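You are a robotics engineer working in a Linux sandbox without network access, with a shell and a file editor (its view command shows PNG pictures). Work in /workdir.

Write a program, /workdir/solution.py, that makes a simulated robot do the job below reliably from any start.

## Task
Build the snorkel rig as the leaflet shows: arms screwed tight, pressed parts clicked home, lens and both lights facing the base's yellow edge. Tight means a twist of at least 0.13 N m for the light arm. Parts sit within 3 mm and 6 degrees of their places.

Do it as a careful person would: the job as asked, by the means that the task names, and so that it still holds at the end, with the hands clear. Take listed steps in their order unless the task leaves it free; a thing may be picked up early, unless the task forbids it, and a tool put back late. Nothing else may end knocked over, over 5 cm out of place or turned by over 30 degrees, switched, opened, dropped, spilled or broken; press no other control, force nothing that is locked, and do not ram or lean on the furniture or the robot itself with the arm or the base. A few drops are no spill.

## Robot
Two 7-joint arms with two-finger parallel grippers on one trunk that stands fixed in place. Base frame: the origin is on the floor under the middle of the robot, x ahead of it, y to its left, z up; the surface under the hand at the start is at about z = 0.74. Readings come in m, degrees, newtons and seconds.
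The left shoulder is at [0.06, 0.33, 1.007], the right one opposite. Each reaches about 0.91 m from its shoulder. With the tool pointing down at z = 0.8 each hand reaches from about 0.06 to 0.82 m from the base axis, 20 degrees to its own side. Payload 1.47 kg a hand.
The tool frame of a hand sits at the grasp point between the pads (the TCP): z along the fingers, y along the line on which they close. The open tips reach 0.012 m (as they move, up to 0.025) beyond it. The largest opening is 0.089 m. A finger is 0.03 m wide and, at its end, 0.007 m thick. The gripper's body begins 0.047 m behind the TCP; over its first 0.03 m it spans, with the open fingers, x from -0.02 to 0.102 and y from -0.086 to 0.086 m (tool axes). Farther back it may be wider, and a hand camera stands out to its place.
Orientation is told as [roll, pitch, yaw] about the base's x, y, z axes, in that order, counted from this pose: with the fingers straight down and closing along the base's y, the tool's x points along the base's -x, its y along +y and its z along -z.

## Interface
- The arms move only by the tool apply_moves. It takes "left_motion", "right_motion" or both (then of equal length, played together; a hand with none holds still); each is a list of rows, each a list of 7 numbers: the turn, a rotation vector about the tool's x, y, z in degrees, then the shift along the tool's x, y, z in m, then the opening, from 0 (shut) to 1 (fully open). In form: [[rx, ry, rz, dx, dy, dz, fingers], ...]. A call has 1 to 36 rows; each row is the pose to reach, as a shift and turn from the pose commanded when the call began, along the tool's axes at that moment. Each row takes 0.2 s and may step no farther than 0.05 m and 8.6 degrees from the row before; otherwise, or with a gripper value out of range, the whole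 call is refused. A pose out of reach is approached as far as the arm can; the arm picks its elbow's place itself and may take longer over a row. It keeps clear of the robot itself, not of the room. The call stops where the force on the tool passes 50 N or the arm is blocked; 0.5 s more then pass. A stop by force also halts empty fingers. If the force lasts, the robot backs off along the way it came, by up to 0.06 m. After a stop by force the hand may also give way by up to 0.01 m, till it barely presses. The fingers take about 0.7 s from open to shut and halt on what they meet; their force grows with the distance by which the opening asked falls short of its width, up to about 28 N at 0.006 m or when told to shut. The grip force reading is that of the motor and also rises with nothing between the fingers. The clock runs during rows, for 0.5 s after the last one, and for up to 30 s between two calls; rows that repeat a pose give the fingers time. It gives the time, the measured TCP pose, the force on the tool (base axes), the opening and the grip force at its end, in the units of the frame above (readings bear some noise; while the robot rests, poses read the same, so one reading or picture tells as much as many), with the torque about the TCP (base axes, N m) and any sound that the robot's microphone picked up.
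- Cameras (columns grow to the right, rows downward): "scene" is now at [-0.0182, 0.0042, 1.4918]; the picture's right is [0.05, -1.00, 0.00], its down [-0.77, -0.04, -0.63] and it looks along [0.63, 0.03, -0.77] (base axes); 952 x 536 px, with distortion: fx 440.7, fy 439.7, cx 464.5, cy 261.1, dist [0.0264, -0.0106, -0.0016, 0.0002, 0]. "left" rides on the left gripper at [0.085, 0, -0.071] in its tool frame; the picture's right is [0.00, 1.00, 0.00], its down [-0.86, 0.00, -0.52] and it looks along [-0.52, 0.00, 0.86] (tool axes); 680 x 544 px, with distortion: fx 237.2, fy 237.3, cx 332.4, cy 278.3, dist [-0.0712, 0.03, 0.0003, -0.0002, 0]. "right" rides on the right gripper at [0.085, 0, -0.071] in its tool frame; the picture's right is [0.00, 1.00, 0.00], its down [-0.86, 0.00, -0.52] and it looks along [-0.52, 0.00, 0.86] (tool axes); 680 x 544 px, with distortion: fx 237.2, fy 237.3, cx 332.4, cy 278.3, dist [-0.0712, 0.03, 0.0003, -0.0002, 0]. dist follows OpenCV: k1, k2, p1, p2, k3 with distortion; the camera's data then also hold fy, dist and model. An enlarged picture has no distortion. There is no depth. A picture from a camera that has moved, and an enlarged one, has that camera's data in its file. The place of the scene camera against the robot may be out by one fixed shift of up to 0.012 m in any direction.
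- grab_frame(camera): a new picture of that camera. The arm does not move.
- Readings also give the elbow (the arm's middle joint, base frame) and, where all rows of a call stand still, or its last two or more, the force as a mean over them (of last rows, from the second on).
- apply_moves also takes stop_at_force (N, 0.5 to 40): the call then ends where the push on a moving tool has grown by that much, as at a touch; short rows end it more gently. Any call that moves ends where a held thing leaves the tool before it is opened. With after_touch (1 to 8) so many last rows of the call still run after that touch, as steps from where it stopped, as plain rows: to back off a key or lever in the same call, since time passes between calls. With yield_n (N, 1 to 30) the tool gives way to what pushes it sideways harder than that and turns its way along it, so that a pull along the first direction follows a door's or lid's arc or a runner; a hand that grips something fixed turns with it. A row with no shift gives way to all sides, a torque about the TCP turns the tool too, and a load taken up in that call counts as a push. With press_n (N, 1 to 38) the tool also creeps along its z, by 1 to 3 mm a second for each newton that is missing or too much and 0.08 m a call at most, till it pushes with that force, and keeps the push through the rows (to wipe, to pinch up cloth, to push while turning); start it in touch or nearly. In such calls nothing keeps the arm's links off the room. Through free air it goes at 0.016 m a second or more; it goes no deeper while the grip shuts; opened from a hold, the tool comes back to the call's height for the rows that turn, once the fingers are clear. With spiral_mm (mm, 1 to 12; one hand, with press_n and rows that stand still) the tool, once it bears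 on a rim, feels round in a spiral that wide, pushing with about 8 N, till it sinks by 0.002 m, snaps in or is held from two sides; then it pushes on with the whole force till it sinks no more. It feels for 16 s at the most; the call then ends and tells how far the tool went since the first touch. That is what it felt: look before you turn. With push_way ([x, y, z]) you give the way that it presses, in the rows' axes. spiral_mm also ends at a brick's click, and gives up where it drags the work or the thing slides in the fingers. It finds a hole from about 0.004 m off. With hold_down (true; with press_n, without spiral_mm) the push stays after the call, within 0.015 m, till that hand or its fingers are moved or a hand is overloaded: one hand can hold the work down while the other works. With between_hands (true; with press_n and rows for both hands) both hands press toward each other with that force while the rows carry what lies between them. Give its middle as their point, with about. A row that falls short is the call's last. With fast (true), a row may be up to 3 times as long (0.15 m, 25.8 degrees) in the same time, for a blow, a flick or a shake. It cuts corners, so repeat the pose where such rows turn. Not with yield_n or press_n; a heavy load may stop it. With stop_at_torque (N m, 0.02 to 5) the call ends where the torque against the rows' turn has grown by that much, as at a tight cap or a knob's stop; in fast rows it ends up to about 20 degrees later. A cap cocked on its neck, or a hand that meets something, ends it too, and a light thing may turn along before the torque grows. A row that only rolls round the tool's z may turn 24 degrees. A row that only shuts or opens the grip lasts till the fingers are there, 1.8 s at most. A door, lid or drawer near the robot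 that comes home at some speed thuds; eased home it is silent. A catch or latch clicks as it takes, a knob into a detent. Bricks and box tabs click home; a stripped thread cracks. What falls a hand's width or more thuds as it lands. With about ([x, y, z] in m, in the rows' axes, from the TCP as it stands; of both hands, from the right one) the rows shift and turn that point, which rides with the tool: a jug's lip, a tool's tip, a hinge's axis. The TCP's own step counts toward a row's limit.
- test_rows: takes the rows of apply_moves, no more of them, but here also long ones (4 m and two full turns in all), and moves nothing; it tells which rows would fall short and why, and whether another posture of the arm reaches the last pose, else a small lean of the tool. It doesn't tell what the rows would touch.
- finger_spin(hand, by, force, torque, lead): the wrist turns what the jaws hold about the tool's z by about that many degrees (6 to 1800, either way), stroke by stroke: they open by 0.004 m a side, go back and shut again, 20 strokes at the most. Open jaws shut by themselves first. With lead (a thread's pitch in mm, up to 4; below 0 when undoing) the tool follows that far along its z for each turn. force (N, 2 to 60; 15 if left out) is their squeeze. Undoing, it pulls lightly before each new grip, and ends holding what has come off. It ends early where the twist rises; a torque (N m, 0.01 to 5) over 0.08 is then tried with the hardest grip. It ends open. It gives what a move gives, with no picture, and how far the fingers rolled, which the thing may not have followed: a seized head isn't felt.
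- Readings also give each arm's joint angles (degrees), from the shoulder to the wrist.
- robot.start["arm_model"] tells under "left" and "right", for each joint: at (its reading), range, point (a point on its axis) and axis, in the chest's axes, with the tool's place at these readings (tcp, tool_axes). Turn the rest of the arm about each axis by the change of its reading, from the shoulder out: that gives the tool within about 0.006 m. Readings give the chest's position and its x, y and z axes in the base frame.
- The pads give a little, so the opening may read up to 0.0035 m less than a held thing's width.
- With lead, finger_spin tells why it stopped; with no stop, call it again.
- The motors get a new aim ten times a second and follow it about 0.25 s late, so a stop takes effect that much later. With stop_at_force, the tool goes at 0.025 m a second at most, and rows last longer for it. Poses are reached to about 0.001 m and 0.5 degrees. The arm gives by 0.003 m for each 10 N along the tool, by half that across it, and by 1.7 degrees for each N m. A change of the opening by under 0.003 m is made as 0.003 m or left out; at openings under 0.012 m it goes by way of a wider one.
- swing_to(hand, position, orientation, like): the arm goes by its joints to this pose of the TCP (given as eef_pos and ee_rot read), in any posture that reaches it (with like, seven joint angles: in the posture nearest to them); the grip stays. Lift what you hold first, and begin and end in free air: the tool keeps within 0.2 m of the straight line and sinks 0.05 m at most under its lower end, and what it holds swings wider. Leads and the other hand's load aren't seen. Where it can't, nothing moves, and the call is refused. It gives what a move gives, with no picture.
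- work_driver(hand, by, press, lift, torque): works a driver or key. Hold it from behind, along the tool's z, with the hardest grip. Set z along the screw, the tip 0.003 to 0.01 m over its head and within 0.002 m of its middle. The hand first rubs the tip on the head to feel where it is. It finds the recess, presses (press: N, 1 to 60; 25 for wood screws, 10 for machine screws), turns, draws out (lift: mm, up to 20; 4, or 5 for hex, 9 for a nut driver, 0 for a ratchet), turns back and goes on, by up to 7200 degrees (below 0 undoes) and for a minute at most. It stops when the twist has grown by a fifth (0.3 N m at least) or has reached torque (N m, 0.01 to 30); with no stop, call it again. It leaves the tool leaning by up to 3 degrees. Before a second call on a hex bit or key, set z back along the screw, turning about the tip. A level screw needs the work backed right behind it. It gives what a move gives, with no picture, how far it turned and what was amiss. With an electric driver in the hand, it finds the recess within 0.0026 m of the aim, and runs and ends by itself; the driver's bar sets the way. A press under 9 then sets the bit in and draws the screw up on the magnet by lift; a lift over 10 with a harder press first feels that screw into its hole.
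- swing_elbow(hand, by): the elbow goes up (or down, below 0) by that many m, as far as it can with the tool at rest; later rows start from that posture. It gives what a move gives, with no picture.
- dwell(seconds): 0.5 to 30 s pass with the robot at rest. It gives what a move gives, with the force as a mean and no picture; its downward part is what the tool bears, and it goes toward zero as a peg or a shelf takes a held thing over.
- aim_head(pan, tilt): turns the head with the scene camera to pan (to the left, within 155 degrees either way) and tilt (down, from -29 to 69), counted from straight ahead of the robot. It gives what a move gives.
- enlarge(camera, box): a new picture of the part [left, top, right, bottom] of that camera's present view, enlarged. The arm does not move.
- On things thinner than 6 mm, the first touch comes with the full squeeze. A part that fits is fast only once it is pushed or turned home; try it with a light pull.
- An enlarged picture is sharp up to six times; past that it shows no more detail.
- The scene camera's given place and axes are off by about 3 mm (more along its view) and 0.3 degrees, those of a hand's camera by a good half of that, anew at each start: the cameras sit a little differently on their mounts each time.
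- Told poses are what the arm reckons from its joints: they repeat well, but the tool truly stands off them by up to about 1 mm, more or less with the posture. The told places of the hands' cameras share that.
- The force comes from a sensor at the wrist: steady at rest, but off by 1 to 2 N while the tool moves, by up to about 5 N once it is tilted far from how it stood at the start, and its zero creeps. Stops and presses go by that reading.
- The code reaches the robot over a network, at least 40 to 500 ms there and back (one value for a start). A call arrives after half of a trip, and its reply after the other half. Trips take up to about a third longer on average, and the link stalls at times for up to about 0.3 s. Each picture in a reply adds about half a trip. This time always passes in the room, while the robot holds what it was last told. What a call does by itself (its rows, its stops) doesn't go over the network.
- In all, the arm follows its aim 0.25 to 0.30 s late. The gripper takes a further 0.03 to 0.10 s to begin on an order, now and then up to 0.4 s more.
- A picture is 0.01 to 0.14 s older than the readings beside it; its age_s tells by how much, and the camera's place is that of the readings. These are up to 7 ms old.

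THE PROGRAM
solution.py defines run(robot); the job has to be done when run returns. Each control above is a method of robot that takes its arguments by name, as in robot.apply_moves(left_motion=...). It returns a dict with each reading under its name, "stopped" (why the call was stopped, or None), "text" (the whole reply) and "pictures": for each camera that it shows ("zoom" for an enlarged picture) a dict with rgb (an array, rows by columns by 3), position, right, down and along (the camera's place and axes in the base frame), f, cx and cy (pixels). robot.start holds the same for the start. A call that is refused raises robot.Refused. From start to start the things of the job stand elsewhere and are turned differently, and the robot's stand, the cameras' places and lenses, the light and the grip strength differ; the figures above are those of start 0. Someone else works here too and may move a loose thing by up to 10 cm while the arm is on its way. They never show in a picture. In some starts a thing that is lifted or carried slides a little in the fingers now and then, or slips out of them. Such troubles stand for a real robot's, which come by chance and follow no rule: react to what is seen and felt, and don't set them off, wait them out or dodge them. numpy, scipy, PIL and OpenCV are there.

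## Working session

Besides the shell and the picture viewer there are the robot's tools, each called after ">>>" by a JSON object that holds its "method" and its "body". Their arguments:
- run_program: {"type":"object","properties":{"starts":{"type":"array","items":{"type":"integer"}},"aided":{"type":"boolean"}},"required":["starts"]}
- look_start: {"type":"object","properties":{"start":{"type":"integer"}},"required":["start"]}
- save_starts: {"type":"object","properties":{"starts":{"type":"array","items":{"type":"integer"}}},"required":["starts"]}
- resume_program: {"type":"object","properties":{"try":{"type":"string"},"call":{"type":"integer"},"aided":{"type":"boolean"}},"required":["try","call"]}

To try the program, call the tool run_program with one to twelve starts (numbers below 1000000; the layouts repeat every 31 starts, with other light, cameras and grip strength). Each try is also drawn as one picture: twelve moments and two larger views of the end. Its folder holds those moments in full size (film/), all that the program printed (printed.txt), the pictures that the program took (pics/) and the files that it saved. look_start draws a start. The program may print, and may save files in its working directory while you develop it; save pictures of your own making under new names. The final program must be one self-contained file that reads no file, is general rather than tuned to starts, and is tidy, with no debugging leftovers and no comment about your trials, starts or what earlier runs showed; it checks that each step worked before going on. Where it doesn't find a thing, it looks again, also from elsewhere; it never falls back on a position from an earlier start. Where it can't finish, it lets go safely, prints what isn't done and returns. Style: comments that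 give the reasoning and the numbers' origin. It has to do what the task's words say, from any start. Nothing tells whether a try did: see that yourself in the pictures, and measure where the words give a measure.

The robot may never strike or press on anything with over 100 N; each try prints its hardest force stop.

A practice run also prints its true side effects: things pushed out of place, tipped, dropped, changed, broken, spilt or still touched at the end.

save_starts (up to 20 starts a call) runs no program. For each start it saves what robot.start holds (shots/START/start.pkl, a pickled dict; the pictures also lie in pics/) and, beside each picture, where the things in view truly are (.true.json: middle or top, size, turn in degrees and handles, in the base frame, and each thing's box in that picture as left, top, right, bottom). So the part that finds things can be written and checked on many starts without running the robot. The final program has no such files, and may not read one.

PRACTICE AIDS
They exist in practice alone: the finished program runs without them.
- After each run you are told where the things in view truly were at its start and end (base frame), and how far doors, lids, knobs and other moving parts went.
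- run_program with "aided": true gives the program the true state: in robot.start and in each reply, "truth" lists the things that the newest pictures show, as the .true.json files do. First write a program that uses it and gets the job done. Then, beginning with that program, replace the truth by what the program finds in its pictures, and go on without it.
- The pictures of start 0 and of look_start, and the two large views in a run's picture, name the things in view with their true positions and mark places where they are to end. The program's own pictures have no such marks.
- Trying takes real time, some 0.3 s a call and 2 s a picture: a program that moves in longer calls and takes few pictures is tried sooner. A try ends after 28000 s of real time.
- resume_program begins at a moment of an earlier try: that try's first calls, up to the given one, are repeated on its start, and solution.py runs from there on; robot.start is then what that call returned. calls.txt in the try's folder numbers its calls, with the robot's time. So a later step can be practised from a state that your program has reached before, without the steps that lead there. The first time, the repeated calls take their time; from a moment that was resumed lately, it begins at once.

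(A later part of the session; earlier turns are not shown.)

```bash
cd /workdir && cat src/00_head.py src/10_shapes.py src/15_parts.py
```

```text
import functools
import itertools

import cv2
import numpy as np
from scipy.linalg import block_diag
from scipy.spatial import cKDTree
from scipy.spatial.transform import Rotation

# ----------------------------------------------------------------------------------------------
# Rigid poses and shapes
# ----------------------------------------------------------------------------------------------

MM = 1e-3
UP = np.array([0.0, 0.0, 1.0])


def unit(v):
    v = np.asarray(v, float)
    return v / np.maximum(np.linalg.norm(v, axis=-1, keepdims=True), 1e-12)


def turn(axis, degrees):
    return Rotation.from_rotvec(unit(axis) * degrees, degrees=True).as_matrix()


def pose(position=(0, 0, 0), rotation=None):
    T = np.eye(4)
    T[:3, 3] = position
    if rotation is not None:
        T[:3, :3] = rotation
    return T


def upright(x, y, z, yaw=0.0):
    return pose((x, y, z), turn(UP, yaw))


def inverse(T):
    return pose(-T[:3, :3].T @ T[:3, 3], T[:3, :3].T)


def carry(T, points):
    return np.asarray(points, float) @ T[:3, :3].T + T[:3, 3]


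def shifted(T, by):
    return pose(T[:3, 3] + by, T[:3, :3])


def yaw_of(T):
    return np.degrees(np.arctan2(T[1, 0], T[0, 0]))


def lean_of(T):
    return np.degrees(np.arccos(np.clip(T[2, 2], -1, 1)))


def angle_between(A, B):
    return np.degrees(np.arccos(np.clip((np.trace(A[:3, :3].T @ B[:3, :3]) - 1) / 2, -1, 1)))


def distance(A, B):
    return np.linalg.norm(A[:3, 3] - B[:3, 3])


def wrapped(degrees, period=360.0):
    return (degrees + period / 2) % period - period / 2


def spaced(low, high, step):
    """The middles of equal pieces of low..high that are about one step long."""
    n = max(1, int(round((high - low) / step)))
    return low + (np.arange(n) + 0.5) * (high - low) / n


class Shape:
    """A rigid thing made of boxes and turned pieces (sizes given in mm, kept in m).

    It holds what the rest needs of it: solids (what hides things and what a hand may hit), edge
    samples (to fit its pose in a picture) and coloured skin samples (to find and recognise it).
    """

    def __init__(self, build, step):
        self.step = step
        self.solids, self.rims, self.barrels, self.patches = [], [], [], []
        build(self)

        def stacked(rows, width, lengths):
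            table = np.vstack(rows).astype(float) if rows else np.zeros((0, width))
            table[:, lengths] *= MM
            return table
        self.solids = stacked(self.solids, 7, [0, 1, 2, 3, 4, 5])
        self.rims = stacked(self.rims, 15, [0, 1, 2, 12])
        self.barrels = stacked(self.barrels, 9, [0, 1, 2, 6])
        self.patches = stacked(self.patches, 8, [0, 1, 2])
        self.colours = set(self.patches[:, 6])
        self.hull = np.vstack([self.rims[:, :3] + self.rims[:, 12:13] * self.rims[:, i:i + 3] for i in (6, 9)])
        low, high = self.hull.min(0), self.hull.max(0)
        self.middle, self.top = (low + high) / 2, high[2]
        self.radius = np.linalg.norm(self.hull - self.middle, axis=1).max()

    def _rim(self, points, along, side1, side2, bevel, weight):
        n = len(points)
        self.rims.append(np.c_[points, np.broadcast_to(along, (n, 3)), np.broadcast_to(side1, (n, 3)),
                               np.broadcast_to(side2, (n, 3)), np.tile([bevel, weight, len(self.solids)], (n, 1))])

    def _patch(self, points, normals, colour):
        if colour:
            n = len(points)
            self.patches.append(np.c_[points, np.broadcast_to(normals, (n, 3)),
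                                      np.tile([COLOUR_INDEX[colour], len(self.solids)], (n, 1))])

    def box(self, x, y, z, colour=None, bevel=0.0, weight=1.0):
        low, high = np.sort(np.array([x, y, z], float), axis=1).T
        middle, half, axes = (low + high) / 2, (high - low) / 2, np.eye(3)
        for i in range(3):
            j, k = (i + 1) % 3, (i + 2) % 3
            run = spaced(-half[i] + bevel, half[i] - bevel, self.step)[:, None] * axes[i]
            for sj, sk in itertools.product((-1, 1), repeat=2):
                corner = middle + sj * (half[j] - bevel) * axes[j] + sk * (half[k] - bevel) * axes[k]
                self._rim(corner + run, axes[i], sj * axes[j], sk * axes[k], bevel, weight)
            a, b = np.meshgrid(spaced(-half[j], half[j], 2 * self.step), spaced(-half[k], half[k], 2 * self.step))
            for s in (-1, 1):
                self._patch(middle + s * half[i] * axes[i] + a.reshape(-1, 1) * axes[j] + b.reshape(-1, 1) * axes[k],
                            s * axes[i], colour)
        self.solids.append([*middle, *half, -1])
        return self

    def turned(self, profile, colour=None, at=(0, 0, 0), axis=2, weight=1.0):
        """profile: (radius, height) corners from the bottom's middle, up the outside, to the top's middle."""
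        profile, at, axes = np.array(profile, float), np.array(at, float), np.eye(3)
        w, u, v = axes[axis], axes[(axis + 1) % 3], axes[(axis + 2) % 3]
        edge = np.diff(profile, axis=0)
        normal = unit(np.c_[edge[:, 1], -edge[:, 0]])

        def spokes(radius, step):
            angle = spaced(0, 2 * np.pi, min(step / max(radius, 1e-6), np.pi / 6))[:, None]
            return np.cos(angle) * u + np.sin(angle) * v

        for i in range(1, len(profile) - 1):
            out = spokes(profile[i, 0], self.step)
            self._rim(at + profile[i, 0] * out + profile[i, 1] * w, np.cross(w, out),
                      normal[i - 1, 0] * out + normal[i - 1, 1] * w, normal[i, 0] * out + normal[i, 1] * w, 0.0, weight)
        for i, (start, way) in enumerate(zip(profile, edge)):
            if normal[i, 0] > 0.999:
                run = spaced(start[1], start[1] + way[1], self.step)[:, None]
                self.barrels.append(np.c_[at + run * w, np.tile([*w, start[0], weight, len(self.solids)], (len(run), 1))])
            if normal[i, 0] > -0.5:
                for t in spaced(0, 1, 2 * self.step / np.linalg.norm(way)):
                    radius, height = start + t * way
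                    out = spokes(radius, 2 * self.step)
                    self._patch(at + radius * out + height * w, normal[i, 0] * out + normal[i, 1] * w, colour)
        low, high, radius = profile[:, 1].min(), profile[:, 1].max(), profile[:, 0].max()
        self.solids.append([*(at + w * (low + high) / 2), *(radius * (u + v) + w * (high - low) / 2), axis])
        return self

    def rod(self, radius, z, colour=None, at=(0, 0, 0), axis=2, chamfer=0.0, weight=1.0):
        top = [(radius, z[1] - chamfer), (radius - chamfer, z[1])] if chamfer else [(radius, z[1])]
        return self.turned([(0, z[0]), (radius, z[0]), *top, (0, z[1])], colour, at, axis, weight)

    def hides(self, points, eye, owners=None):
        """Which of the points lie behind one of the solids (their own left out) as seen from eye."""
        ray = eye - points
        hidden = np.zeros(len(points), bool)
        ray = np.where(np.abs(ray) < 1e-9, 1e-9, ray)
        for n, solid in enumerate(self.solids):
            start, half, axis = points - solid[:3], solid[3:6] - 0.15 * MM, int(solid[6])
            a, b = (-half - start) / ray, (half - start) / ray
            enter, leave = np.minimum(a, b).max(1), np.maximum(a, b).min(1)
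            if axis >= 0:
                flat = [i for i in range(3) if i != axis]
                s, r = start[:, flat], ray[:, flat]
                rr, sr = (r * r).sum(1), (s * r).sum(1)
                square = sr * sr - rr * ((s * s).sum(1) - half[flat[0]] ** 2)
                root = np.sqrt(np.maximum(square, 0))
                enter, leave = np.maximum(enter, (-sr - root) / rr), np.minimum(leave, (-sr + root) / rr)
            hit = (leave > np.maximum(enter, 0)) & (enter < 1)
            hidden |= hit if owners is None else hit & (owners != n)
        return hidden

    def gap(self, points):
        """Distance from each point to the nearest solid; below 0 inside."""
        best = np.full(len(points), np.inf)
        for solid in self.solids:
            d, axis = np.abs(points - solid[:3]), int(solid[6])
            if axis >= 0:
                i, j = (axis + 1) % 3, (axis + 2) % 3
                d = np.c_[np.hypot(d[:, i], d[:, j]) - solid[3 + i], d[:, axis] - solid[3 + axis]]
            else:
                d = d - solid[3:6]
            best = np.minimum(best, np.linalg.norm(np.maximum(d, 0), axis=1) + np.minimum(d.max(1), 0))
        return best

    def edges(self, eye):
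        """Edge samples that face the eye: points, tangents, weights, outward ways (0 at creases), owners."""
        core, along, side1, side2 = (self.rims[:, i:i + 3] for i in (0, 3, 6, 9))
        bevel, weight, owner = self.rims[:, 12:].T
        sight = unit(eye - core)
        front1, front2 = (side1 * sight).sum(1) > 0.03, (side2 * sight).sum(1) > 0.03
        between = unit(side1 + side2)
        across = unit(np.cross(along, sight))
        across *= np.sign((across * between).sum(1))[:, None]
        crease = front1 & front2
        points = core + bevel[:, None] * np.where(crease[:, None], between, across)
        # A crease is only a change of shade spread over the bevel, so it counts less than an outline.
        parts = [(points, along, weight * np.where(crease, 0.35, 1.0), across * ~crease[:, None], owner)]
        parts[0] = tuple(a[(front1 | front2) & (weight > 0)] for a in parts[0])
        barrels = self.barrels[self.barrels[:, 7] > 0]
        core, along, radius = barrels[:, :3], barrels[:, 3:6], barrels[:, 6:7]
        sight = eye - core
        sight -= along * (sight * along).sum(1, keepdims=True)
        sine = np.minimum(radius / np.maximum(np.linalg.norm(sight, axis=1, keepdims=True), 1e-9), 1)
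        for s in (-1, 1):
            out = unit(sight) * sine + s * np.cross(along, unit(sight)) * np.sqrt(1 - sine ** 2)
            parts.append(tuple(a[sine[:, 0] < 0.9] for a in (core + radius * out, along, barrels[:, 7], out, barrels[:, 8])))
        return [np.concatenate(column) for column in zip(*parts)]

    def seen_edges(self, eye):
        *columns, owner = self.edges(eye)
        free = ~self.hides(columns[0], eye, owner)
        return [column[free] for column in columns]

    def seen_skin(self, eye):
        """Skin samples in sight: points, colour numbers and how squarely each faces the eye."""
        facing = (self.patches[:, 3:6] * unit(eye - self.patches[:, :3])).sum(1)
        skin, facing = self.patches[facing > 0.15], facing[facing > 0.15]
        free = ~self.hides(skin[:, :3], eye, skin[:, 7])
        return skin[free, :3], skin[free, 6].astype(int), facing[free]


def hidden_by(things, points, eye):
    """Which points (base frame) lie behind any of these (shape, pose) pairs."""
    hidden = np.zeros(len(points), bool)
    ray = eye - points
    for shape, T in things:
        offset = carry(T, shape.middle) - points
        t = np.clip((offset * ray).sum(1) / (ray * ray).sum(1), 0, 1)
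        near = (np.linalg.norm(offset - t[:, None] * ray, axis=1) < shape.radius) & ~hidden
        if near.any():
            back = inverse(T)
            hidden[near] = shape.hides(carry(back, points[near]), carry(back, eye))
    return hidden
# ----------------------------------------------------------------------------------------------
# The parts of the kit
#
# Sizes are in mm, measured on the kit with the hand cameras. Each part's frame stands on its
# bottom with z up, x along the base and -y toward the yellow edge, as the leaflet has it.
# ----------------------------------------------------------------------------------------------

# Hue and its tolerance (degrees), then the ranges of saturation and value, measured on the kit
# with each camera's colours scaled so that the green table reads TABLE_RGB. The greys have no hue:
# they are told from the table by their tint and from each other mostly by their outlines.
TABLE_RGB = np.array([146.0, 160.0, 140.0])
COLOURS = {
    "orange": (24, 7, (0.80, 1.0), (0.15, 1.0)),
    "wood": (26, 7, (0.45, 0.76), (0.15, 0.8)),
    "red": (4, 11, (0.45, 1.0), (0.15, 1.0)),
    "yellow": (47, 7, (0.50, 1.0), (0.25, 1.0)),
    "green": (88, 10, (0.38, 1.0), (0.20, 1.0)),
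    "teal": (173, 18, (0.38, 1.0), (0.10, 0.8)),
    "blue": (213, 12, (0.45, 1.0), (0.10, 1.0)),
    "purple": (280, 18, (0.27, 1.0), (0.10, 0.9)),
    "black": (0, 180, (0.0, 1.0), (0.0, 0.20)),
    "slate": (0, 180, (0.0, 0.25), (0.08, 0.40)),
    "steel": (0, 180, (0.0, 0.24), (0.2, 1.0)),
    "clear": (0, 180, (0.0, 0.16), (0.28, 0.65)),
    "white": (0, 180, (0.0, 0.17), (0.36, 1.0)),
}
COLOUR_INDEX = {name: i for i, name in enumerate(COLOURS)}


def base_shape(s):
    s.box((-125, 125), (-40, 40), (0, 10), "slate", 1.5).box((-70, 70), (-42, -35.5), (4.7, 10.2), "yellow", 0.3)
    for side in (-1, 1):
        s.rod(5, (10, 100), "steel", (100 * side, 0, 0)).rod(4, (100, 114), "steel", (100 * side, 0, 0), chamfer=1.15)
        s.box((44.2 * side, 47.2 * side), (-20.2, 20.2), (8, 17), "steel", 0.3)
    s.box((-47.2, 47.2), (20.2, 23.2), (8, 17), "steel", 0.3)
    for x in ((-47.2, -32.5), (16.5, 47.2)):
        s.box(x, (-23.2, -20.2), (8, 17), "steel", 0.3)


def housing_shape(s):
    for side in (-1, 1):
        s.box((-43, 43), (19 * side, 15.8 * side), (0, 42), "clear", 0.4)
        s.box((43 * side, 39.8 * side), (-15.8, 15.8), (0, 42), "clear", 0.4)
        s.box((-8 + 21.4 * side, -8 + 19.2 * side), (-32, -19), (0, 30), "black", 0.3)
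        for y in ((-32, -29.6), (-23.6, -19)):
            s.box((-8 + 14.5 * side, -8 + 19.2 * side), y, (0, 30), "black", 0.3)
    s.box((23.85, 26.5), (-15.8, 15.8), (3.2, 40), "clear", 0.4)
    s.box((-39.8, 39.8), (-15.8, 15.8), (0, 3.2), "clear", weight=0)
    s.box((-27.2, 11.2), (-32, -19), (0, 3.2), "black", 0.3)
    s.rod(14.2, (-23.5, -19), None, (-8, 0, 21), axis=1, weight=0.3)


def camera_shape(s):
    s.box((-31, 31), (-12.1, 15), (0, 52), "white", 2.9)
    s.rod(5, (51, 52.4), "red", (18, 1.5, 0)).rod(11.3, (-14.6, -11), "black", (1.5, 0, 20), axis=1)
    s.box((-25, 25), (14, 15.2), (8, 44), "black", weight=0.3)


def cartridge_shape(s):
    s.box((-6, 6), (-14.5, 14.5), (0, 52), "purple", 1.2)


def lid_shape(s):
    s.box((-46.7, 46.7), (-22.7, 22.7), (0, 22.8), "teal", 1.0)
    s.box((-21.5, 21.5), (-11.6, 11.6), (22, 25.7), "black", 0.3)


def filter_shape(s):
    s.box((-18, 18), (-2.5, 2.5), (0, 36), "red", 0.5).box((-10.9, 10.9), (-2.3, 2.3), (35, 68), "red", 0.5)


def grip_shape(s):
    s.turned([(0, 0), (5.5, 0), (14.6, 0), (14.6, 85), (5.5, 85), (0, 85)], "blue")


def bar_shape(s):
    s.box((-116, 116), (-14, 14), (0, 8), "steel", 0.7).rod(4.9, (8, 17), "steel", chamfer=0.8)
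    for x in (-100, 100):
        s.rod(5.9, (7.9, 8.05), None, (x, 0, 0))


def arm_shape(s):
    s.rod(13, (0, 16)).rod(7.8, (16, 103.5), "black").rod(5, (103.5, 114), "steel", chamfer=1.2)


def float_shape(s):
    s.turned([(0, 0), (22, 0), (23, 1), (23, 41), (22, 42), (9.8, 42), (8.6, 40.8), (0, 40.8)], "orange")


def level_shape(s):
    s.rod(13.2, (0, 7), "black").rod(13.1, (7, 15), "green").rod(13.2, (15, 16.5)).rod(11, (16.4, 16.7), "green")


def light_shape(s):
    barrel = [(0, -30.5), (14.4, -30.5), (16, -29), (16, 28), (13, 31), (0, 31)]
    s.turned(barrel, "yellow", (0, 0, 29), axis=1).rod(16.4, (-29, -16), "black", (0, 0, 29), axis=1)
    s.rod(11, (0, 20), "black")


def stand_shape(s):
    s.box((-35, 35), (-25, 25), (0, 16), "wood", 0.5)


def board_shape(s):
    s.box((-70, 70), (-98, 98), (0, 12), "wood", 1.0)


def rest_shape(s):
    s.box((-59, 59), (-11, 11), (0, 4), "wood")
    for x in (-65, 65):
        s.box((x - 6, x + 6), (-25, 25), (0, 14), "wood", 0.5)


def leaflet_shape(s):
    s.box((-210, 210), (0, 3), (0, 300), "white")


def tip_reach(width):
    """How far the fingertips stand beyond the TCP at an opening, as felt on the table."""
    return np.interp(width / MM, (30, 45, 60, 75, 89), (24.6, 23.4, 21, 17.2, 12)) * MM


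@functools.cache
def finger_shape(opening):
    """Both fingers in the tool frame at an opening in whole mm, as the hand cameras show them on average:
    pad, plate and rib, whose edges are exact, and the links behind them, which only hide things."""
    half, tip = opening / 2, tip_reach(opening * MM) / MM - 1.4

    def build(s):
        for side in (-1, 1):
            s.box((-14.5, 14.8), (side * half, side * (half + 2.6)), (tip - 36, tip + 0.1), None, 0.3)
            s.box((-14.7, 15.3), (side * (half + 2.4), side * (half + 7.6)), (tip - 39, tip - 0.1), None, 0.5)
            s.box((-8, 8.2), (side * (half + 7), side * (half + 13.7)), (tip - 39, tip - 6), None, 0.3)
            s.box((-15, 15), (side * (half + 2), side * (half + 40)), (tip - 70, tip - 32), weight=0)
    return Shape(build, 1.0)


@functools.cache
def gripper_shape(opening):
    """The room that a hand takes up in its tool frame at an opening in whole mm, measured in the head camera.

    All but the fingers is drawn some 5 mm too large, since it is known less well.
    """
    half, tip = opening / 2, tip_reach(opening * MM) / MM
    elbow, elbow_z = 57 + 0.41 * opening, -33 - 0.33 * opening

    def build(s):
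        for side in (-1, 1):
            s.box((-15, 15), (side * half, side * (half + 7.5)), (tip - 39, tip))
            s.box((-8, 8), (side * (half + 7), side * (half + 13.5)), (tip - 55, tip - 8))
            s.box((-15, 15), (side * half, side * (half + 17)), (tip - 58, tip - 37))
            s.box((-12, 12), (side * (half + 15), side * (half + elbow + 15) / 2), (-90, tip - 42))
            s.box((-12, 12), (side * 40, side * elbow), (-100, (tip - 42 + elbow_z) / 2))
        s.box((-30, 30), (-55, 55), (-80, -44)).box((-59, 42), (-55, 55), (-135, -75))
        s.box((68, 114), (-20, 20), (-105, -55)).box((30, 95), (-20, 20), (-128, -85))
        s.rod(60, (-310, -130))
    return Shape(build, 200.0)


X, Y, Z = np.eye(3)
BLOCK_SIDES = (Y, -Y, X, -X, Z)
DEPTHS = np.array([5.5, 8.5, 11.5, 16, 22, 30, 42]) * MM  # how far the tips may pass over a face


def resting(down):
    """The rotation that lays a part with this direction of its own pointing down."""
    return Rotation.align_vectors([-UP], [unit(down)])[0].as_matrix()


class Kind:
    """One sort of thing: its shapes, the colour to seek it by, the ways it can lie and be held.

    period is the turn about its z after which it is the same again (0 if round). usual and fallen
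    name its own directions that may point down as it is laid out, and after a fall; raised is how
    high its holder stands it. A pinch is a closing axis and the block (x, y, z ranges) between the
    two faces that the pads may press on; on a round part these faces are lines. The first is the best.
    """

    def __init__(self, name, build, colour, count=1, period=360, usual=(-Z,), fallen=(), raised=0.0, pinches=(),
                 stable=()):
        self.name, self.colour, self.count, self.period, self.raised = name, colour, count, period, raised * MM
        self.usual, self.fallen = [resting(d) for d in usual], [resting(d) for d in fallen]
        self.stable = [resting(d) for d in stable] or self.usual + self.fallen
        self.shape = Shape(build, 2.0 if name != "leaflet" else 8.0)
        self.rough = Shape(build, min(max(3.0, self.shape.radius / MM / 20), 8.0))
        self.cloud = np.vstack([self.rough.hull[::2], self.rough.patches[:, :3]])
        self.spins = [pose(rotation=turn(UP, angle)) for angle in range(0, 360, period or 15)]
        self.grasps = [(*grasp, rank) for rank, pinch in enumerate(pinches) for grasp in self.grasps_on(*pinch)]

    @staticmethod
    def grasps_on(axis, *block):
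        """(tool pose in the part's frame, width, firmness) for every way round to pinch this block.

        Firmness is the depth of the grip; on a mere stub it counts half, and the stub may also
        lie near a corner of the pads, which lets a leaning hand reach down to it.
        """
        low, high = np.array(block, float).T * MM
        middle, width = (low + high) / 2, (high - low) @ axis
        face = np.stack(np.meshgrid(*np.linspace(low, high, 25).T), -1).reshape(-1, 3) - middle
        stub = (high - low).max() < 0.012
        for closing, angle, aside in itertools.product((axis, -axis), range(0, 360, 10), (-0.01, 0, 0.01) if stub else (0,)):
            along = turn(closing, angle) @ (Y if axis[2] else -Z)
            across = np.cross(closing, along)
            covered = face[np.abs(face @ across - aside) < 0.012] @ along
            for depth in DEPTHS[DEPTHS < np.ptp(covered) + 0.012]:
                tcp = middle + across * aside + along * (covered.min() + depth - tip_reach(width))
                yield pose(tcp, np.c_[across, closing, along]), width, min(depth, 6 * MM) / 2 if stub else depth

    def lying(self, rotation, x, y, floor):
        """Its pose with this rotation and its middle over (x, y), resting on a level floor."""
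        lowest = (self.shape.hull @ rotation[2]).min()
        middle = rotation @ self.shape.middle
        return pose((x - middle[0], y - middle[1], floor - lowest), rotation)

    def all_yaws(self, rotations, place, floor, step=None):
        """Poses at a place for these rotations, by default in steps that move its ends by some 5 mm."""
        step = step or np.clip(np.degrees(5 * MM / self.shape.radius), 3, 10)
        return [self.lying(turn(UP, yaw) @ R, *place[:2], floor) for R in rotations
                for yaw in np.arange(0, max(self.period, 1) if abs(R[2, 2]) > 0.999 else 360, step)]


def round_pinch(radius, z):
    return [(Y, (0, 0), (-radius, radius), z)]


# In the order in which they are sought: plain and large things first, so that the greys are
# looked for only where nothing else explains the picture.
KINDS = {kind.name: kind for kind in (
    Kind("leaflet", leaflet_shape, "white", usual=[turn(X, 30) @ -Z]),
    Kind("base", base_shape, "slate"),
    Kind("float", float_shape, "orange", 4, 0, fallen=[X], pinches=round_pinch(23, (0, 42))),
    Kind("grip", grip_shape, "blue", 2, 0, fallen=[X], pinches=round_pinch(14.6, (0, 85))),
    Kind("lid", lid_shape, "teal", 1, 180, fallen=(Z, Y, X),
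         pinches=[(Y, (-45, 45), (-22.7, 22.7), (0, 23)), (Z, (-45, 45), (-22, 22), (0, 25))]),
    Kind("cartridge", cartridge_shape, "purple", 1, 180, fallen=(X, Y),
         pinches=[(axis, (-6, 6), (-14.5, 14.5), (0, 52)) for axis in (X, Y)]),
    Kind("level", level_shape, "green", 1, 0, fallen=(X, Z), pinches=round_pinch(13, (0, 17))),
    # A light rests on its barrel and its socket, 80 degrees over, unless it leans on something.
    Kind("light", light_shape, "yellow", 2, usual=[turn(Y, a) @ -Z for a in (80, -80, 55, -55, 105, -105)],
         fallen=(-Z, Y, -Y), pinches=[(Y, (-9, 9), (-31, 31), (20, 38)), (X, (-16, 16), (-14, 27), (29, 29))],
         stable=(-Z, turn(Y, 80) @ -Z, turn(Y, -80) @ -Z)),
    Kind("filter", filter_shape, "red", 1, 180, fallen=[Y], raised=6,
         pinches=[(axis, (-10.9, 10.9), (-2.3, 2.3), (38, 68)) for axis in (Y, X)]),
    Kind("board", board_shape, "wood", 1, 180),
    Kind("stand", stand_shape, "wood", 1, 180),
    Kind("rest", rest_shape, "wood", 1, 180),
    Kind("arm", arm_shape, "black", 2, 0, fallen=[turn(Y, -3.4) @ X], raised=12, pinches=round_pinch(7.8, (20, 104))),
    Kind("bar", bar_shape, "steel", 1, 180, fallen=(Y, turn(Y, 4.4) @ Z), stable=[-Z],
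         pinches=[(Y, (-15, 15), (-14, 14), (0, 8)), (X, (-4.9, 4.9), (0, 0), (8, 17))]),
    Kind("camera", camera_shape, "white", fallen=BLOCK_SIDES,
         pinches=[(axis, (-31, 31), (-15, 15), (0, 52)) for axis in (Y, X)], stable=(-Z, Y, X, -X)),
    # The housing is held across the cartridge's compartment, where the filter holder leaves it bare.
    Kind("housing", housing_shape, "clear", fallen=BLOCK_SIDES,
         pinches=[(Y, (19, 43), (-19, 19), (0, 42)), (Z, (19, 43), (-19, 19), (0, 42))], stable=(-Z, Y, X, -X)),
)}


class Seat:
    """Where a part belongs on the base (mm), and how it goes there.

    It slides the last travel mm in or on the receiver, an earlier seat's part or else the base, and
    then rests, is pressed or is screwed. The receiver's edges within span mm of the mouths (in the
    part's frame) are what the hand aims by. lean is the hand's lean that costs as much as a limit.
    """

    def __init__(self, name, place, travel, span, receiver=None, fixing=None, lean=18.0, mouths=None):
        self.kind, self.place, self.receiver = KINDS[name], pose(np.array(place) * MM), receiver
        self.travel, self.span, self.fixing, self.lean = travel * MM, span * MM, fixing, lean
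        self.mouths = np.array(mouths or [(0, 0, travel)]) * MM
        self.thing = None

    def pose(self, bench):
        """Its pose in the room, by where the receiver actually sits."""
        if self.receiver is None:
            return bench.base.pose @ self.place
        return self.receiver.thing.pose @ inverse(self.receiver.place) @ self.place

    def zone(self, bench):
        return carry(self.pose(bench), self.mouths), self.span


def leaflet_seats():
    """The seats of the leaflet's steps 2 to 10, in its order."""
    posts = (-100, 100)
    housing = Seat("housing", (0, 0, 10.5), 6.5, 60, fixing="press")
    bar = Seat("bar", (0, 0, 95), 19, 25, mouths=[(x, 0, 19) for x in posts])
    arms = [Seat("arm", (x, 0, 103), 11, 25, fixing="screw", lean=0.5) for x in posts]
    return [
        housing,
        Seat("cartridge", (33.15, 0, 14.3), 38.5, 35, housing),
        Seat("camera", (-8, 0, 14.3), 38.5, 45, housing),
        Seat("lid", (0, 0, 46.5), 20, 55, housing, "press"),
        Seat("filter", (-8, -26.6, 13.7), 56, 32, housing, mouths=[(0, 0, 27)]),
        *(Seat("grip", (x, 0, 10), 104, 30) for x in posts),
        bar,
        *arms,
        *(Seat("float", (x, 0, z), 217 - z, 40, arm) for z in (119, 161) for x, arm in zip(posts, arms)),
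        Seat("level", (0, 0, 103), 9, 30, bar, "press"),
        *(Seat("light", (x, 0, 206.5), 10.5, 20, arm, "press", lean=32) for x, arm in zip(posts, arms)),
    ]
```

```bash
cd /workdir && cat src/20_fit.py src/25_find.py src/28_bench.py
```

```text
# ----------------------------------------------------------------------------------------------
# Pictures, and fitting a shape's edges to them
# ----------------------------------------------------------------------------------------------

def sample(image, uv):
    """Bilinear values of an image at an (..., 2) array of pixel places."""
    flat = np.asarray(uv, np.float32).reshape(-1, 2)
    n = len(flat)
    padded = np.zeros((max(1, -(-n // 1024)) * 1024, 2), np.float32)
    padded[:n] = flat
    values = cv2.remap(image, padded.reshape(-1, 1024, 2), None, cv2.INTER_LINEAR, borderMode=cv2.BORDER_REPLICATE)
    return values.reshape(len(padded), *image.shape[2:])[:n].reshape(*np.shape(uv)[:-1], *image.shape[2:])


class View:
    """One picture with its camera, at its told pose unless a better one is known."""

    def __init__(self, picture, where=None, blockers=()):
        self.rgb = np.ascontiguousarray(picture["rgb"])
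        self.size = np.array(self.rgb.shape[1::-1])
        axes = np.array([picture["right"], picture["down"], picture["along"]], float).T
        told = pose(picture["position"], Rotation.from_matrix(axes).as_matrix())
        self.focal = np.array([picture["f"], picture.get("fy", picture["f"])], float)
        self.centre = np.array([picture["cx"], picture["cy"]], float)
        self.dist = np.array(picture["dist"], float) if picture.get("dist") is not None else None
        self.place(told if where is None else where, blockers)
        self.smooth = cv2.GaussianBlur(self.rgb.astype(np.float32), (0, 0), 0.8)

    def place(self, where, blockers=()):
        """Sets the camera's pose, and the (shape, pose) pairs that stand in its way."""
        self.pose, self.eye, self.blockers = where, where[:3, 3], list(blockers)
        return self

    def depth(self, points):
        return (points - self.eye) @ self.pose[:3, 2]

    def project(self, points):
        local = (points - self.eye) @ self.pose[:3, :3]
        xy = local[..., :2] / np.maximum(local[..., 2:], 1e-3)
        if self.dist is not None:
            k1, k2, p1, p2, k3 = self.dist
            x, y = xy[..., 0], xy[..., 1]
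            r2 = x * x + y * y
            k = 1 + r2 * (k1 + np.minimum(r2, 4) * (k2 + r2 * k3))
            xy = np.stack([x * k + 2 * p1 * x * y + p2 * (r2 + 2 * x * x),
                           y * k + p1 * (r2 + 2 * y * y) + 2 * p2 * x * y], -1)
        return xy * self.focal + self.centre

    def on_level(self, uv, z):
        """Where the rays through these pixels meet the level plane at height z."""
        xy = (np.asarray(uv, float).reshape(-1, 2) - self.centre) / self.focal
        if self.dist is not None:
            xy = cv2.undistortPoints(xy[:, None], np.eye(3), self.dist)[:, 0]
        ray = np.c_[xy, np.ones(len(xy))] @ self.pose[:3, :3].T
        return self.eye + ray * ((z - self.eye[2]) / np.minimum(ray[:, 2:], -1e-3))

    def inside(self, uv, margin=2):
        return ((uv > margin) & (uv < self.size - 1 - margin)).all(-1)

    def shows(self, points, others=()):
        """Which points are in the frame and behind neither the hand nor the other things."""
        shown = self.inside(self.project(points)) & (self.depth(points) > 0.02)
        shown[shown] = ~hidden_by([*self.blockers, *others], points[shown], self.eye)
        return shown

    def metres_per_pixel(self, point):
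        return np.linalg.norm(point - self.eye) / self.focal[0] * (self.depth(point) / np.linalg.norm(point - self.eye))

    def edges_of(self, shape, T, others=(), zone=None):
        """The shape's edge samples in sight: points, tangents, weights and outward ways (base frame).

        With a zone, (centres, radius), only those that lie in it.
        """
        points, along, weight, out = shape.seen_edges(carry(inverse(T), self.eye))
        points, along, out = carry(T, points), along @ T[:3, :3].T, out @ T[:3, :3].T
        # An edge seen end-on is too short in the picture to be measured.
        weight = weight * (1 - (along * unit(self.eye - points)).sum(1) ** 2)
        keep = weight > 0.03
        if zone:
            keep &= np.linalg.norm(points[:, None] - zone[0], axis=2).min(1) < zone[1]
        keep[keep] = self.shows(points[keep], others)
        return points[keep], along[keep], weight[keep], out[keep]

    def measure(self, points, along, reach):
        """Looks across each edge sample, reach metres to either side, for the edge in the picture.

        Gives the way across (base frame), how far along it the edge lies, and how clear it is (0..1).
        """
        across = unit(np.cross(along, points - self.eye))
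        uv = self.project(points)
        tangent = unit(self.project(points + along * 1e-4) - uv)
        normal = np.c_[-tangent[:, 1], tangent[:, 0]]
        gain = ((self.project(points + across * 1e-4) - uv) * normal).sum(1) / 1e-4
        across, gain = across * np.sign(gain)[:, None], np.abs(gain)
        span = max(reach * np.median(gain), 2.0)
        stride = max(1.0, span / 14)
        steps = np.arange(-int(span / stride) - 2, int(span / stride) + 3) * stride
        line = uv[:, None] + steps[None, :, None] * normal[:, None]
        profile = sum(sample(self.smooth, line + k * tangent[:, None]) for k in (-3, -1.5, 0, 1.5, 3)) / 5
        change = (profile[:, 2:] - profile[:, :-2]) * self.inside(line[:, 1:-1], 1)[..., None]
        slope = np.linalg.norm(change, axis=2)
        left, mid, right = slope[:, :-2], slope[:, 1:-1], slope[:, 2:]
        # Contrast is a ratio, so that edges count alike in light and shade; the 20 keeps the grain in black
        # places from passing for edges. 0.05 is above the grain and the soft rim of a shadow.
        contrast = np.linalg.norm(change[:, 1:-1] / (profile[:, 2:-2] + 20), axis=2)
        clear = np.where((mid >= left) & (mid > right) & (contrast > 0.05), contrast / (contrast + 0.15), 0)
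        best = (clear * np.exp(-(steps[2:-2] / span) ** 2)).argmax(1)
        left, mid, right, clear = (a[np.arange(len(best)), best] for a in (left, mid, right, clear))
        offset = steps[2:-2][best] + stride * 0.5 * (left - right) / np.minimum(left - 2 * mid + right, -1e-6)
        return across, np.where(clear > 0, offset / gain, 0), clear


def nudged(T, delta, about):
    """T turned by delta[:3] (a rotation vector) about a point and shifted by delta[3:]."""
    R = Rotation.from_rotvec(delta[:3]).as_matrix()
    return pose(about + R @ (T[:3, 3] - about) + delta[3:], R @ T[:3, :3])


def offset_from(T, prior, about):
    """The delta with which nudged takes prior to T."""
    step = T @ inverse(prior)
    return np.r_[Rotation.from_matrix(step[:3, :3]).as_rotvec(), carry(step, about) - about]


def stiffness(degrees, millimetres, axes=np.eye(3)):
    """What is known beforehand about a pose: its spreads about and along three axes, as a weight matrix."""
    spread = np.r_[np.radians(np.broadcast_to(degrees, 3)), np.broadcast_to(millimetres, 3) * MM]
    frame = np.kron(np.eye(2), axes)
    return frame @ np.diag(spread ** -2.0) @ frame.T


def edge_rows(view, things, reach, about, others, zone):
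    """Least-squares rows for a common small move of some (shape, pose) pairs, from one view."""
    found = [view.edges_of(*thing, [*others, *things[:i], *things[i + 1:]], zone) for i, thing in enumerate(things)]
    points, along, weight, _ = (np.concatenate(column) for column in zip(*found))
    if len(points) < 6:
        return np.zeros((0, 6)), np.zeros(0), np.zeros(0), np.zeros(0)
    across, miss, clear = view.measure(points, along, reach)
    noise = max(0.1 * MM, 0.4 * view.metres_per_pixel(points.mean(0)))
    # Errors along one edge go together, so a view counts as some 40 readings however many samples it has.
    worth = weight * min(1.0, 40 / weight.sum()) / noise ** 2
    return np.c_[np.cross(points - about, across), across], miss, worth, clear


def robust_step(J, miss, worth, reach, known, drift):
    """Least squares with a prior, in which edges that miss by much of the reach soon stop counting."""
    delta = np.zeros(J.shape[1])
    for _ in range(4):
        w = worth / (1 + ((miss - J @ delta) / (0.35 * reach)) ** 2) ** 2
        delta = np.linalg.solve(J.T @ (J * w[:, None]) + known, J.T @ (w * miss) - known @ drift)
    return delta


def fit(views, things, known, reach=3 * MM, others=(), prior=None, zone=None):
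    """Moves the (shape, pose) pairs as one body till their edges lie on those in the views.

    Gives the first one's pose and the share of the edges in sight that were met.
    """
    shape, T = things[0]
    prior = T if prior is None else prior
    riders = [(s, inverse(T) @ P) for s, P in things]
    about = zone[0].mean(0) if zone else carry(prior, shape.middle)
    finest = max(0.5 * MM, 1.5 * min(view.metres_per_pixel(about) for view in views))
    met = 0.0
    for reach in [*np.geomspace(max(reach, finest), finest, 5), finest]:
        rows = [edge_rows(view, [(s, T @ P) for s, P in riders], reach, about, others, zone) for view in views]
        J, miss, worth, clear = (np.concatenate(column) for column in zip(*rows))
        if len(miss) == 0:
            return T, 0.0
        delta = robust_step(J, miss, worth * clear, reach, known, offset_from(T, prior, about))
        T = nudged(T, delta, about)
        met = np.average((clear > 0) * np.exp(-((miss - J @ delta) / (0.7 * finest)) ** 2), weights=worth)
    return T, met
# ----------------------------------------------------------------------------------------------
# Finding things in a picture
# ----------------------------------------------------------------------------------------------

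TABLE_Z = 0.74
EDGE_WAYS = 8


def soft_range(values, low, high, softness):
    return np.clip(np.minimum(values - low, high - values) / softness + 1, 0, 1)


def level_grid(x, y, step, z=TABLE_Z):
    return np.stack(np.meshgrid(np.arange(*x, step), np.arange(*y, step), [z], indexing="ij"), -1)[:, :, 0]


def table_colour(view):
    """The table's colour in this camera, from the brighter half of what lies in front of the robot."""
    points = level_grid((0.33, 0.75), (-0.45, 0.45), 0.01).reshape(-1, 3)
    rgb = sample(view.rgb, view.project(points[view.shows(points)])).astype(float)
    rgb = rgb[(rgb[:, 1] > 0.93 * rgb[:, 0]) & (rgb[:, 1] > 1.08 * rgb[:, 2]) & (rgb[:, 1] < 1.2 * rgb[:, 0])]
    return np.median(rgb[rgb[:, 1] >= np.median(rgb[:, 1])], axis=0)


class Finder:
    """Colour and edge maps of one view, and the search for a kind of thing in them."""

    def __init__(self, view, table_rgb, centre, grain=2 * MM):
        """The maps are as coarse as grain at the centre; the edge fit then uses every pixel."""
        self.view = view
        self.scale = min(1.0, view.metres_per_pixel(centre) / grain)
        self.pixel = view.metres_per_pixel(centre) / self.scale
        rgb = cv2.resize(view.rgb, None, fx=self.scale, fy=self.scale, interpolation=cv2.INTER_AREA)
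        rgb = cv2.GaussianBlur(rgb * (TABLE_RGB / table_rgb).astype(np.float32), (0, 0), 0.6)
        self.size = np.array(rgb.shape[1::-1])

        # The lamps differ in tint, so the table's own tint is followed from place to place.
        log = np.log(rgb + 6) - np.log(TABLE_RGB + 6).astype(np.float32)
        tint, drift = log - log[..., 1:2], np.zeros(3, np.float32)
        lit = soft_range(log[..., 1], -1.3, 0.35, 0.15)
        for tolerance in (0.09, 0.06, 0.05):
            weight = (lit * np.exp(-(np.linalg.norm(tint - drift, axis=2) / tolerance) ** 2))[..., None]
            box = (2 * int(0.1 / self.pixel) + 1,) * 2
            drift = cv2.blur(tint * weight, box) / (cv2.blur(weight, box)[..., None] + 0.08)
        self.table = lit * soft_range(np.linalg.norm(tint - drift, axis=2), 0, 0.045, 0.03)

        hue, saturation, value = cv2.split(cv2.cvtColor(np.clip(rgb * np.exp(-drift) / 255, 0, 1), cv2.COLOR_RGB2HSV))
        maps = [soft_range(wrapped(hue - h), -spread, spread, 6) * soft_range(saturation, *s, 0.1)
                * soft_range(value, *v, 0.08) * (1 - self.table) for h, spread, s, v in COLOURS.values()]
        dx, dy = (cv2.Sobel(np.log(rgb + 20), cv2.CV_32F, *way) / 4 for way in ((1, 0), (0, 1)))
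        strength = np.sqrt((dx * dx + dy * dy).sum(2)) + 1e-6
        clear = np.clip((strength - 0.06) / 0.15, 0, 1)
        for angle in np.arange(EDGE_WAYS) * np.pi / EDGE_WAYS:
            square = np.linalg.norm(dx * np.cos(angle) + dy * np.sin(angle), axis=2) / strength
            maps.append(cv2.GaussianBlur(clear * square ** 6, (0, 0), 0.8) * 1.2)
        self.maps = np.array(maps, np.float32)

    def place(self, points):
        return (self.view.project(points) + 0.5) * self.scale - 0.5

    def outline(self, things, grow=0):
        """The pixels that these (shape, pose) pairs cover."""
        mask = np.zeros(self.size[::-1], np.uint8)
        for shape, T in things:
            points = carry(T, shape.rims[:, :3])
            ahead = self.view.depth(points) > 0.02
            uv = np.clip(self.place(points), -3000, 3000).round().astype(np.int32)
            for n in np.unique(shape.rims[ahead, 14]):
                cv2.fillConvexPoly(mask, cv2.convexHull(uv[ahead & (shape.rims[:, 14] == n)]), 1)
        return cv2.dilate(mask, np.ones((2 * grow + 1,) * 2, np.uint8)) > 0

    def rivals(self, kind, known):
        """The pixels of known things that could be taken for this kind."""
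        index, grey = COLOUR_INDEX[kind.colour], COLOURS[kind.colour][1] == 180
        alike = [(shape, T) for shape, T in known if index in shape.colours or shape.top > 0.2
                 or grey and COLOUR_INDEX["wood"] not in shape.colours]
        return self.outline([*alike, *self.view.blockers])

    def seeds(self, kind, rivals, rim):
        """Places on the table round which the kind's colour gathers, the likeliest first."""
        top = np.zeros(self.size[::-1], np.uint8)
        border = np.vstack([np.linspace(a, b, 40) for a, b in zip(rim, np.roll(rim, 1, 0))])
        cv2.fillConvexPoly(top, cv2.convexHull(np.clip(self.place(np.c_[border, np.full(len(border), TABLE_Z)]), -3000, 3000).astype(np.int32)), 1)
        colour = self.maps[COLOUR_INDEX[kind.colour]] * cv2.erode(top * ~rivals, np.ones((5, 5)))
        density = cv2.GaussianBlur(colour, (0, 0), min(0.3 * kind.shape.radius, 0.04) / self.pixel)
        v, u = np.nonzero((density == cv2.dilate(density, np.ones((15, 15)))) & (density > 0.04))
        uv = (np.c_[u, v][np.argsort(-density[v, u])] + 0.5) / self.scale - 0.5
        return self.view.on_level(uv, TABLE_Z + kind.shape.middle[2]) if len(uv) else []

    def sweep(self, kind, poses, radius, rivals=False):
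        """Slides each pose over the table by up to radius; gives (score, pose) of each one's best place."""
        maps = np.where(rivals, np.minimum(self.maps, 0.35), self.maps)
        step = max(1.5 * self.pixel, radius / 16)
        shifts = level_grid(*[(-step * (radius // step), radius + 1e-6)] * 2, step, 0).reshape(-1, 3)
        shifts = shifts[np.linalg.norm(shifts, axis=1) <= radius]
        results = []
        for T in poses:
            eye = carry(inverse(T), self.view.eye)
            edge, along, weight, _ = kind.rough.seen_edges(eye)
            skin, colour, facing = kind.rough.seen_skin(eye)
            points = carry(T, np.vstack([skin, edge]))
            uv = self.place(points)
            tangent = self.place(carry(T, edge + along * MM)) - uv[len(skin):]
            way = np.round(np.arctan2(tangent[:, 0], -tangent[:, 1]) * EDGE_WAYS / np.pi).astype(int) % EDGE_WAYS
            layer = np.r_[colour, len(COLOURS) + way]
            weight = weight * np.linalg.norm(tangent, axis=1)
            share = np.r_[0.45 * facing / facing.sum(), 0.55 * weight / weight.sum()]
            # Over so short a slide each sample's place in the picture moves as good as linearly.
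            moves = [(self.place(points + way * 0.01) - uv) / 0.01 for way in (X, Y)]
            u, v = (np.clip(uv[:, i] + shifts[:, :1] * moves[0][:, i] + shifts[:, 1:2] * moves[1][:, i] + 0.5,
                            0, self.size[i] - 1).astype(int) for i in (0, 1))
            score = maps[layer, v, u] @ share
            results.append((score.max(), shifted(T, shifts[score.argmax()])))
        return results

    def colours_at(self, points, colours):
        u, v = np.clip(self.place(points).round().astype(int), 0, self.size - 1).T
        return self.maps[colours, v, u]

    def score(self, kind, T, known):
        """How well the picture bears out the kind at this pose (0..1), and how much of it is in sight."""
        skin, colour, facing = kind.rough.seen_skin(carry(inverse(T), self.view.eye))
        skin = carry(T, skin)
        shown = self.view.shows(skin, known)
        points, along, weight, out = self.view.edges_of(kind.shape, T, known)
        if not shown.any() or len(points) < 6:
            return 0.0, 0.0
        # Each colour counts by the root of its area, since the small patches tell a part's front from its back.
        area = np.bincount(colour[shown], facing[shown])[colour[shown]]
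        filled = np.average(self.colours_at(skin[shown], colour[shown]), weights=facing[shown] / np.sqrt(area))
        tolerance = max(0.8 * MM, 1.5 * self.view.metres_per_pixel(points[0]))
        _, miss, clear = self.view.measure(points, along, 1.5 * tolerance)
        met = np.average((clear > 0) * np.exp(-(miss / tolerance) ** 2), weights=weight)
        # A wrong guess inside a larger patch gives itself away by the colour that runs on past its outline.
        beyond = (points + 2.5 * self.pixel * out)[out.any(1)]
        free = ~hidden_by([(kind.shape, T), *known], beyond + 0.2 * unit(beyond - self.view.eye), self.view.eye)
        spill = self.colours_at(beyond[free], COLOUR_INDEX[kind.colour]).sum() / max(len(beyond), 1)
        return np.sqrt(met * filled) * (1 - spill), facing[shown].sum() / facing.sum()

    def rating(self, kind, T, known):
        """The score, marked down where less than half of the thing is in sight."""
        score, in_sight = self.score(kind, T, known)
        return score * min(1.0, in_sight / 0.5)

    def search(self, kind, poses, radius, known, spread, rivals=False, keep=3):
        """The few most different good poses near these, each fitted to the edges."""
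        picks = []
        for _, T in sorted(self.sweep(kind, poses, radius, rivals), key=lambda result: -result[0]):
            if len(picks) < keep and all(angle_between(T, other) > 20 for other in picks):
                picks.append(T)
        return [fit([self.view], [(kind.shape, T)], spread, 5 * MM, known)[0] for T in picks]
# ----------------------------------------------------------------------------------------------
# What is known of the table and the things on it
# ----------------------------------------------------------------------------------------------

FOUND = 0.5  # the score from which a thing counts as seen; wrong things score under 0.4, right ones over 0.6
FURNITURE = ("leaflet", "board", "stand", "rest")
ON_TABLE = stiffness((0.3, 0.3, 5), (6, 6, 0.3))
ASKEW = stiffness(8, (6, 6, 0.3))


class Thing:
    """A thing of the kit: loose at a pose, mounted at a seat (a pose on the base), or neither:
    then it is in a hand or not found."""

    def __init__(self, kind, base=None):
        self.kind, self.base = kind, base
        self.loose = self.seat = None

    @property
    def pose(self):
        return self.loose if self.seat is None or self.base.pose is None else self.base.pose @ self.seat

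    @property
    def body(self):
        return self.kind.shape, self.pose

    @property
    def middle(self):
        return carry(self.pose, self.kind.shape.middle)


class Bench:
    def __init__(self):
        self.base = Thing(KINDS["base"])
        self.things = [self.base] + [Thing(kind, self.base) for kind in KINDS.values() if kind.name != "base"
                                     for _ in range(kind.count)]
        self.rim = None

    def all(self, *names):
        return [thing for thing in self.things if thing.kind.name in names]

    def placed(self, *without):
        return [thing for thing in self.things if thing.pose is not None and thing not in without]

    def bodies(self, *without):
        return [thing.body for thing in self.placed(*without)]

    def inland(self, points):
        """How far inside the table's rim each point lies."""
        return np.array([cv2.pointPolygonTest(self.rim, (float(p[0]), float(p[1])), True) for p in points])

    def floor_under(self, thing):
        """The height at which an upright thing stands: in its holder, on the board or the base, or on the table."""
        for holder, height in (("stand", 6), ("board", 12), ("base", 10)):
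            for shape, T in [other.body for other in self.all(holder) if other.pose is not None and other is not thing]:
                if shape.gap(carry(inverse(T), [[*thing.middle[:2], TABLE_Z + 5 * MM]])) < 0:
                    return TABLE_Z + height * MM
        return TABLE_Z

    def cloud(self, *without):
        """Points on all that a hand could hit, the wall behind the table included."""
        ends = self.rim[np.argsort(self.rim[:, 0])[2:]]
        wall = [(*xy, z) for xy in np.linspace(*ends, 40) for z in np.arange(TABLE_Z, 1.3, 0.04)]
        return np.vstack([wall, *(carry(thing.pose, thing.kind.cloud) for thing in self.placed(*without))])

    def free_spots(self, *without, count=6):
        """Places with room to put a part down, near the robot where both hands get at them."""
        spots = level_grid((0.3, 0.62), (-0.5, 0.5), 0.02).reshape(-1, 3)
        room = cKDTree(self.cloud(*without)[:, :2]).query(spots[:, :2])[0]
        room = np.minimum(room, self.inland(spots))
        merit = np.where(room > 0.05, np.minimum(room, 0.11) - 0.15 * np.hypot(spots[:, 0] - 0.4, 0.5 * spots[:, 1]), -np.inf)
        picks = []
        while len(picks) < count and np.isfinite(merit.max()):
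            picks.append(spots[merit.argmax()])
            merit[np.linalg.norm(spots - picks[-1], axis=1) < 0.1] = -np.inf
        return picks

    def find_table(self, finder):
        """Takes the table's rim, and the leaflet from the wide patch of table that it hides."""
        step = 5 * MM
        grid = level_grid((0.1, 1.25), (-0.85, 0.85), step)
        uv = finder.place(grid)
        bare = (sample(finder.table, uv) > 0.5) & finder.view.inside(finder.view.project(grid))

        def largest(mask, rows, columns):
            mask = cv2.morphologyEx(mask.astype(np.uint8), cv2.MORPH_OPEN, np.ones((rows, columns), np.uint8))
            _, labels, stats, _ = cv2.connectedComponentsWithStats(mask, connectivity=4)
            return labels == 1 + stats[1:, 4].argmax() if len(stats) > 1 else mask > 0
        top = largest(bare, 5, 5)
        self.rim = cv2.boxPoints(cv2.minAreaRect(grid[top][:, :2].astype(np.float32)))
        within = (self.inland(grid.reshape(-1, 3)) > 0.02).reshape(bare.shape)
        patch = grid[largest(within & ~bare, 13, 61)]
        if len(patch):
            leaflet, = self.all("leaflet")
            foot = patch[patch[:, 0] < patch[:, 0].min() + 0.05]
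            place = np.array([foot[:, 0].min() + 0.08, foot[:, 1].mean()])
            poses = [leaflet.kind.lying(turn(UP, yaw - 90) @ leaflet.kind.usual[0], *place, TABLE_Z) for yaw in range(-20, 21)]
            leaflet.loose = max(finder.sweep(leaflet.kind, poses, 0.04), key=lambda result: result[0])[1]

    def settled(self, kind, T, eye):
        """T slid along the line of sight till the thing rests on the table or on a wooden holder."""
        if kind.name in FURNITURE or kind.name == "base" or kind.raised and lean_of(T) < 20:
            return T
        way = eye - carry(T, kind.shape.middle)
        way /= way[2]
        T = shifted(T, way * (TABLE_Z - carry(T, kind.rough.hull)[:, 2].min()))
        holders = [thing.body for thing in self.all("board", "stand", "rest", "base") if thing.pose is not None]
        for _ in range(16):
            if all(shape.gap(carry(inverse(P) @ T, kind.rough.hull)).min() > -1.5 * MM for shape, P in holders):
                break
            T = shifted(T, way * MM)
        return T

    def clashes(self, kind, T):
        """Whether the kind at this pose would sit deep inside something else that is known."""
        points = carry(T, kind.rough.patches[:, :3])
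        return any(thing.kind.colour != "wood" and (thing.kind.shape.gap(carry(inverse(thing.pose), points)) < 0).mean() > 0.04
                   or thing.kind is kind and np.linalg.norm(thing.middle - carry(T, kind.shape.middle)) < 0.02
                   for thing in self.placed())

    def update(self, finder, skip=()):
        """Seeks all that is missing. The surest finds are taken first, as they explain rival patches away."""
        missing = lambda: [thing for kind in KINDS for thing in self.all(kind)
                           if thing.pose is None and thing not in skip and kind != "leaflet"]
        new, tried = missing(), {}
        for least, fallen, width in ((0.7, False, 0.6), (0.6, False, 0.6), (0.6, True, 0.6), (FOUND, True, 0.6), (FOUND, False, 1.0)):
            for thing in missing():
                kind, known = thing.kind, self.bodies()
                rivals = finder.rivals(kind, known)
                ways = [(kind.usual, kind.raised, ASKEW if kind.name in ("light", "bar") else ON_TABLE)]
                ways += [(kind.fallen, 0.0, ASKEW)] * bool(fallen and kind.fallen)
                best = (least, None)
                for place, (rotations, raised, spread) in itertools.product(finder.seeds(kind, rivals, self.rim)[:5], ways):
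                    key = (kind.name, rotations is kind.usual, width, *np.round(place[:2] / 0.01))
                    if key not in tried:
                        poses = kind.all_yaws(rotations, place, TABLE_Z + raised)
                        tried[key] = finder.search(kind, poses, max(0.02, width * kind.shape.radius), known, spread, rivals)
                    for T in tried[key]:
                        rating = finder.rating(kind, T, known)
                        if rating > best[0] and not self.clashes(kind, T):
                            best = (rating, T)
                    if best[0] > 0.8:
                        break
                thing.score, thing.loose = best
        for thing in new:
            if thing.loose is not None:
                thing.loose = self.settled(thing.kind, thing.loose, finder.view.eye)
```

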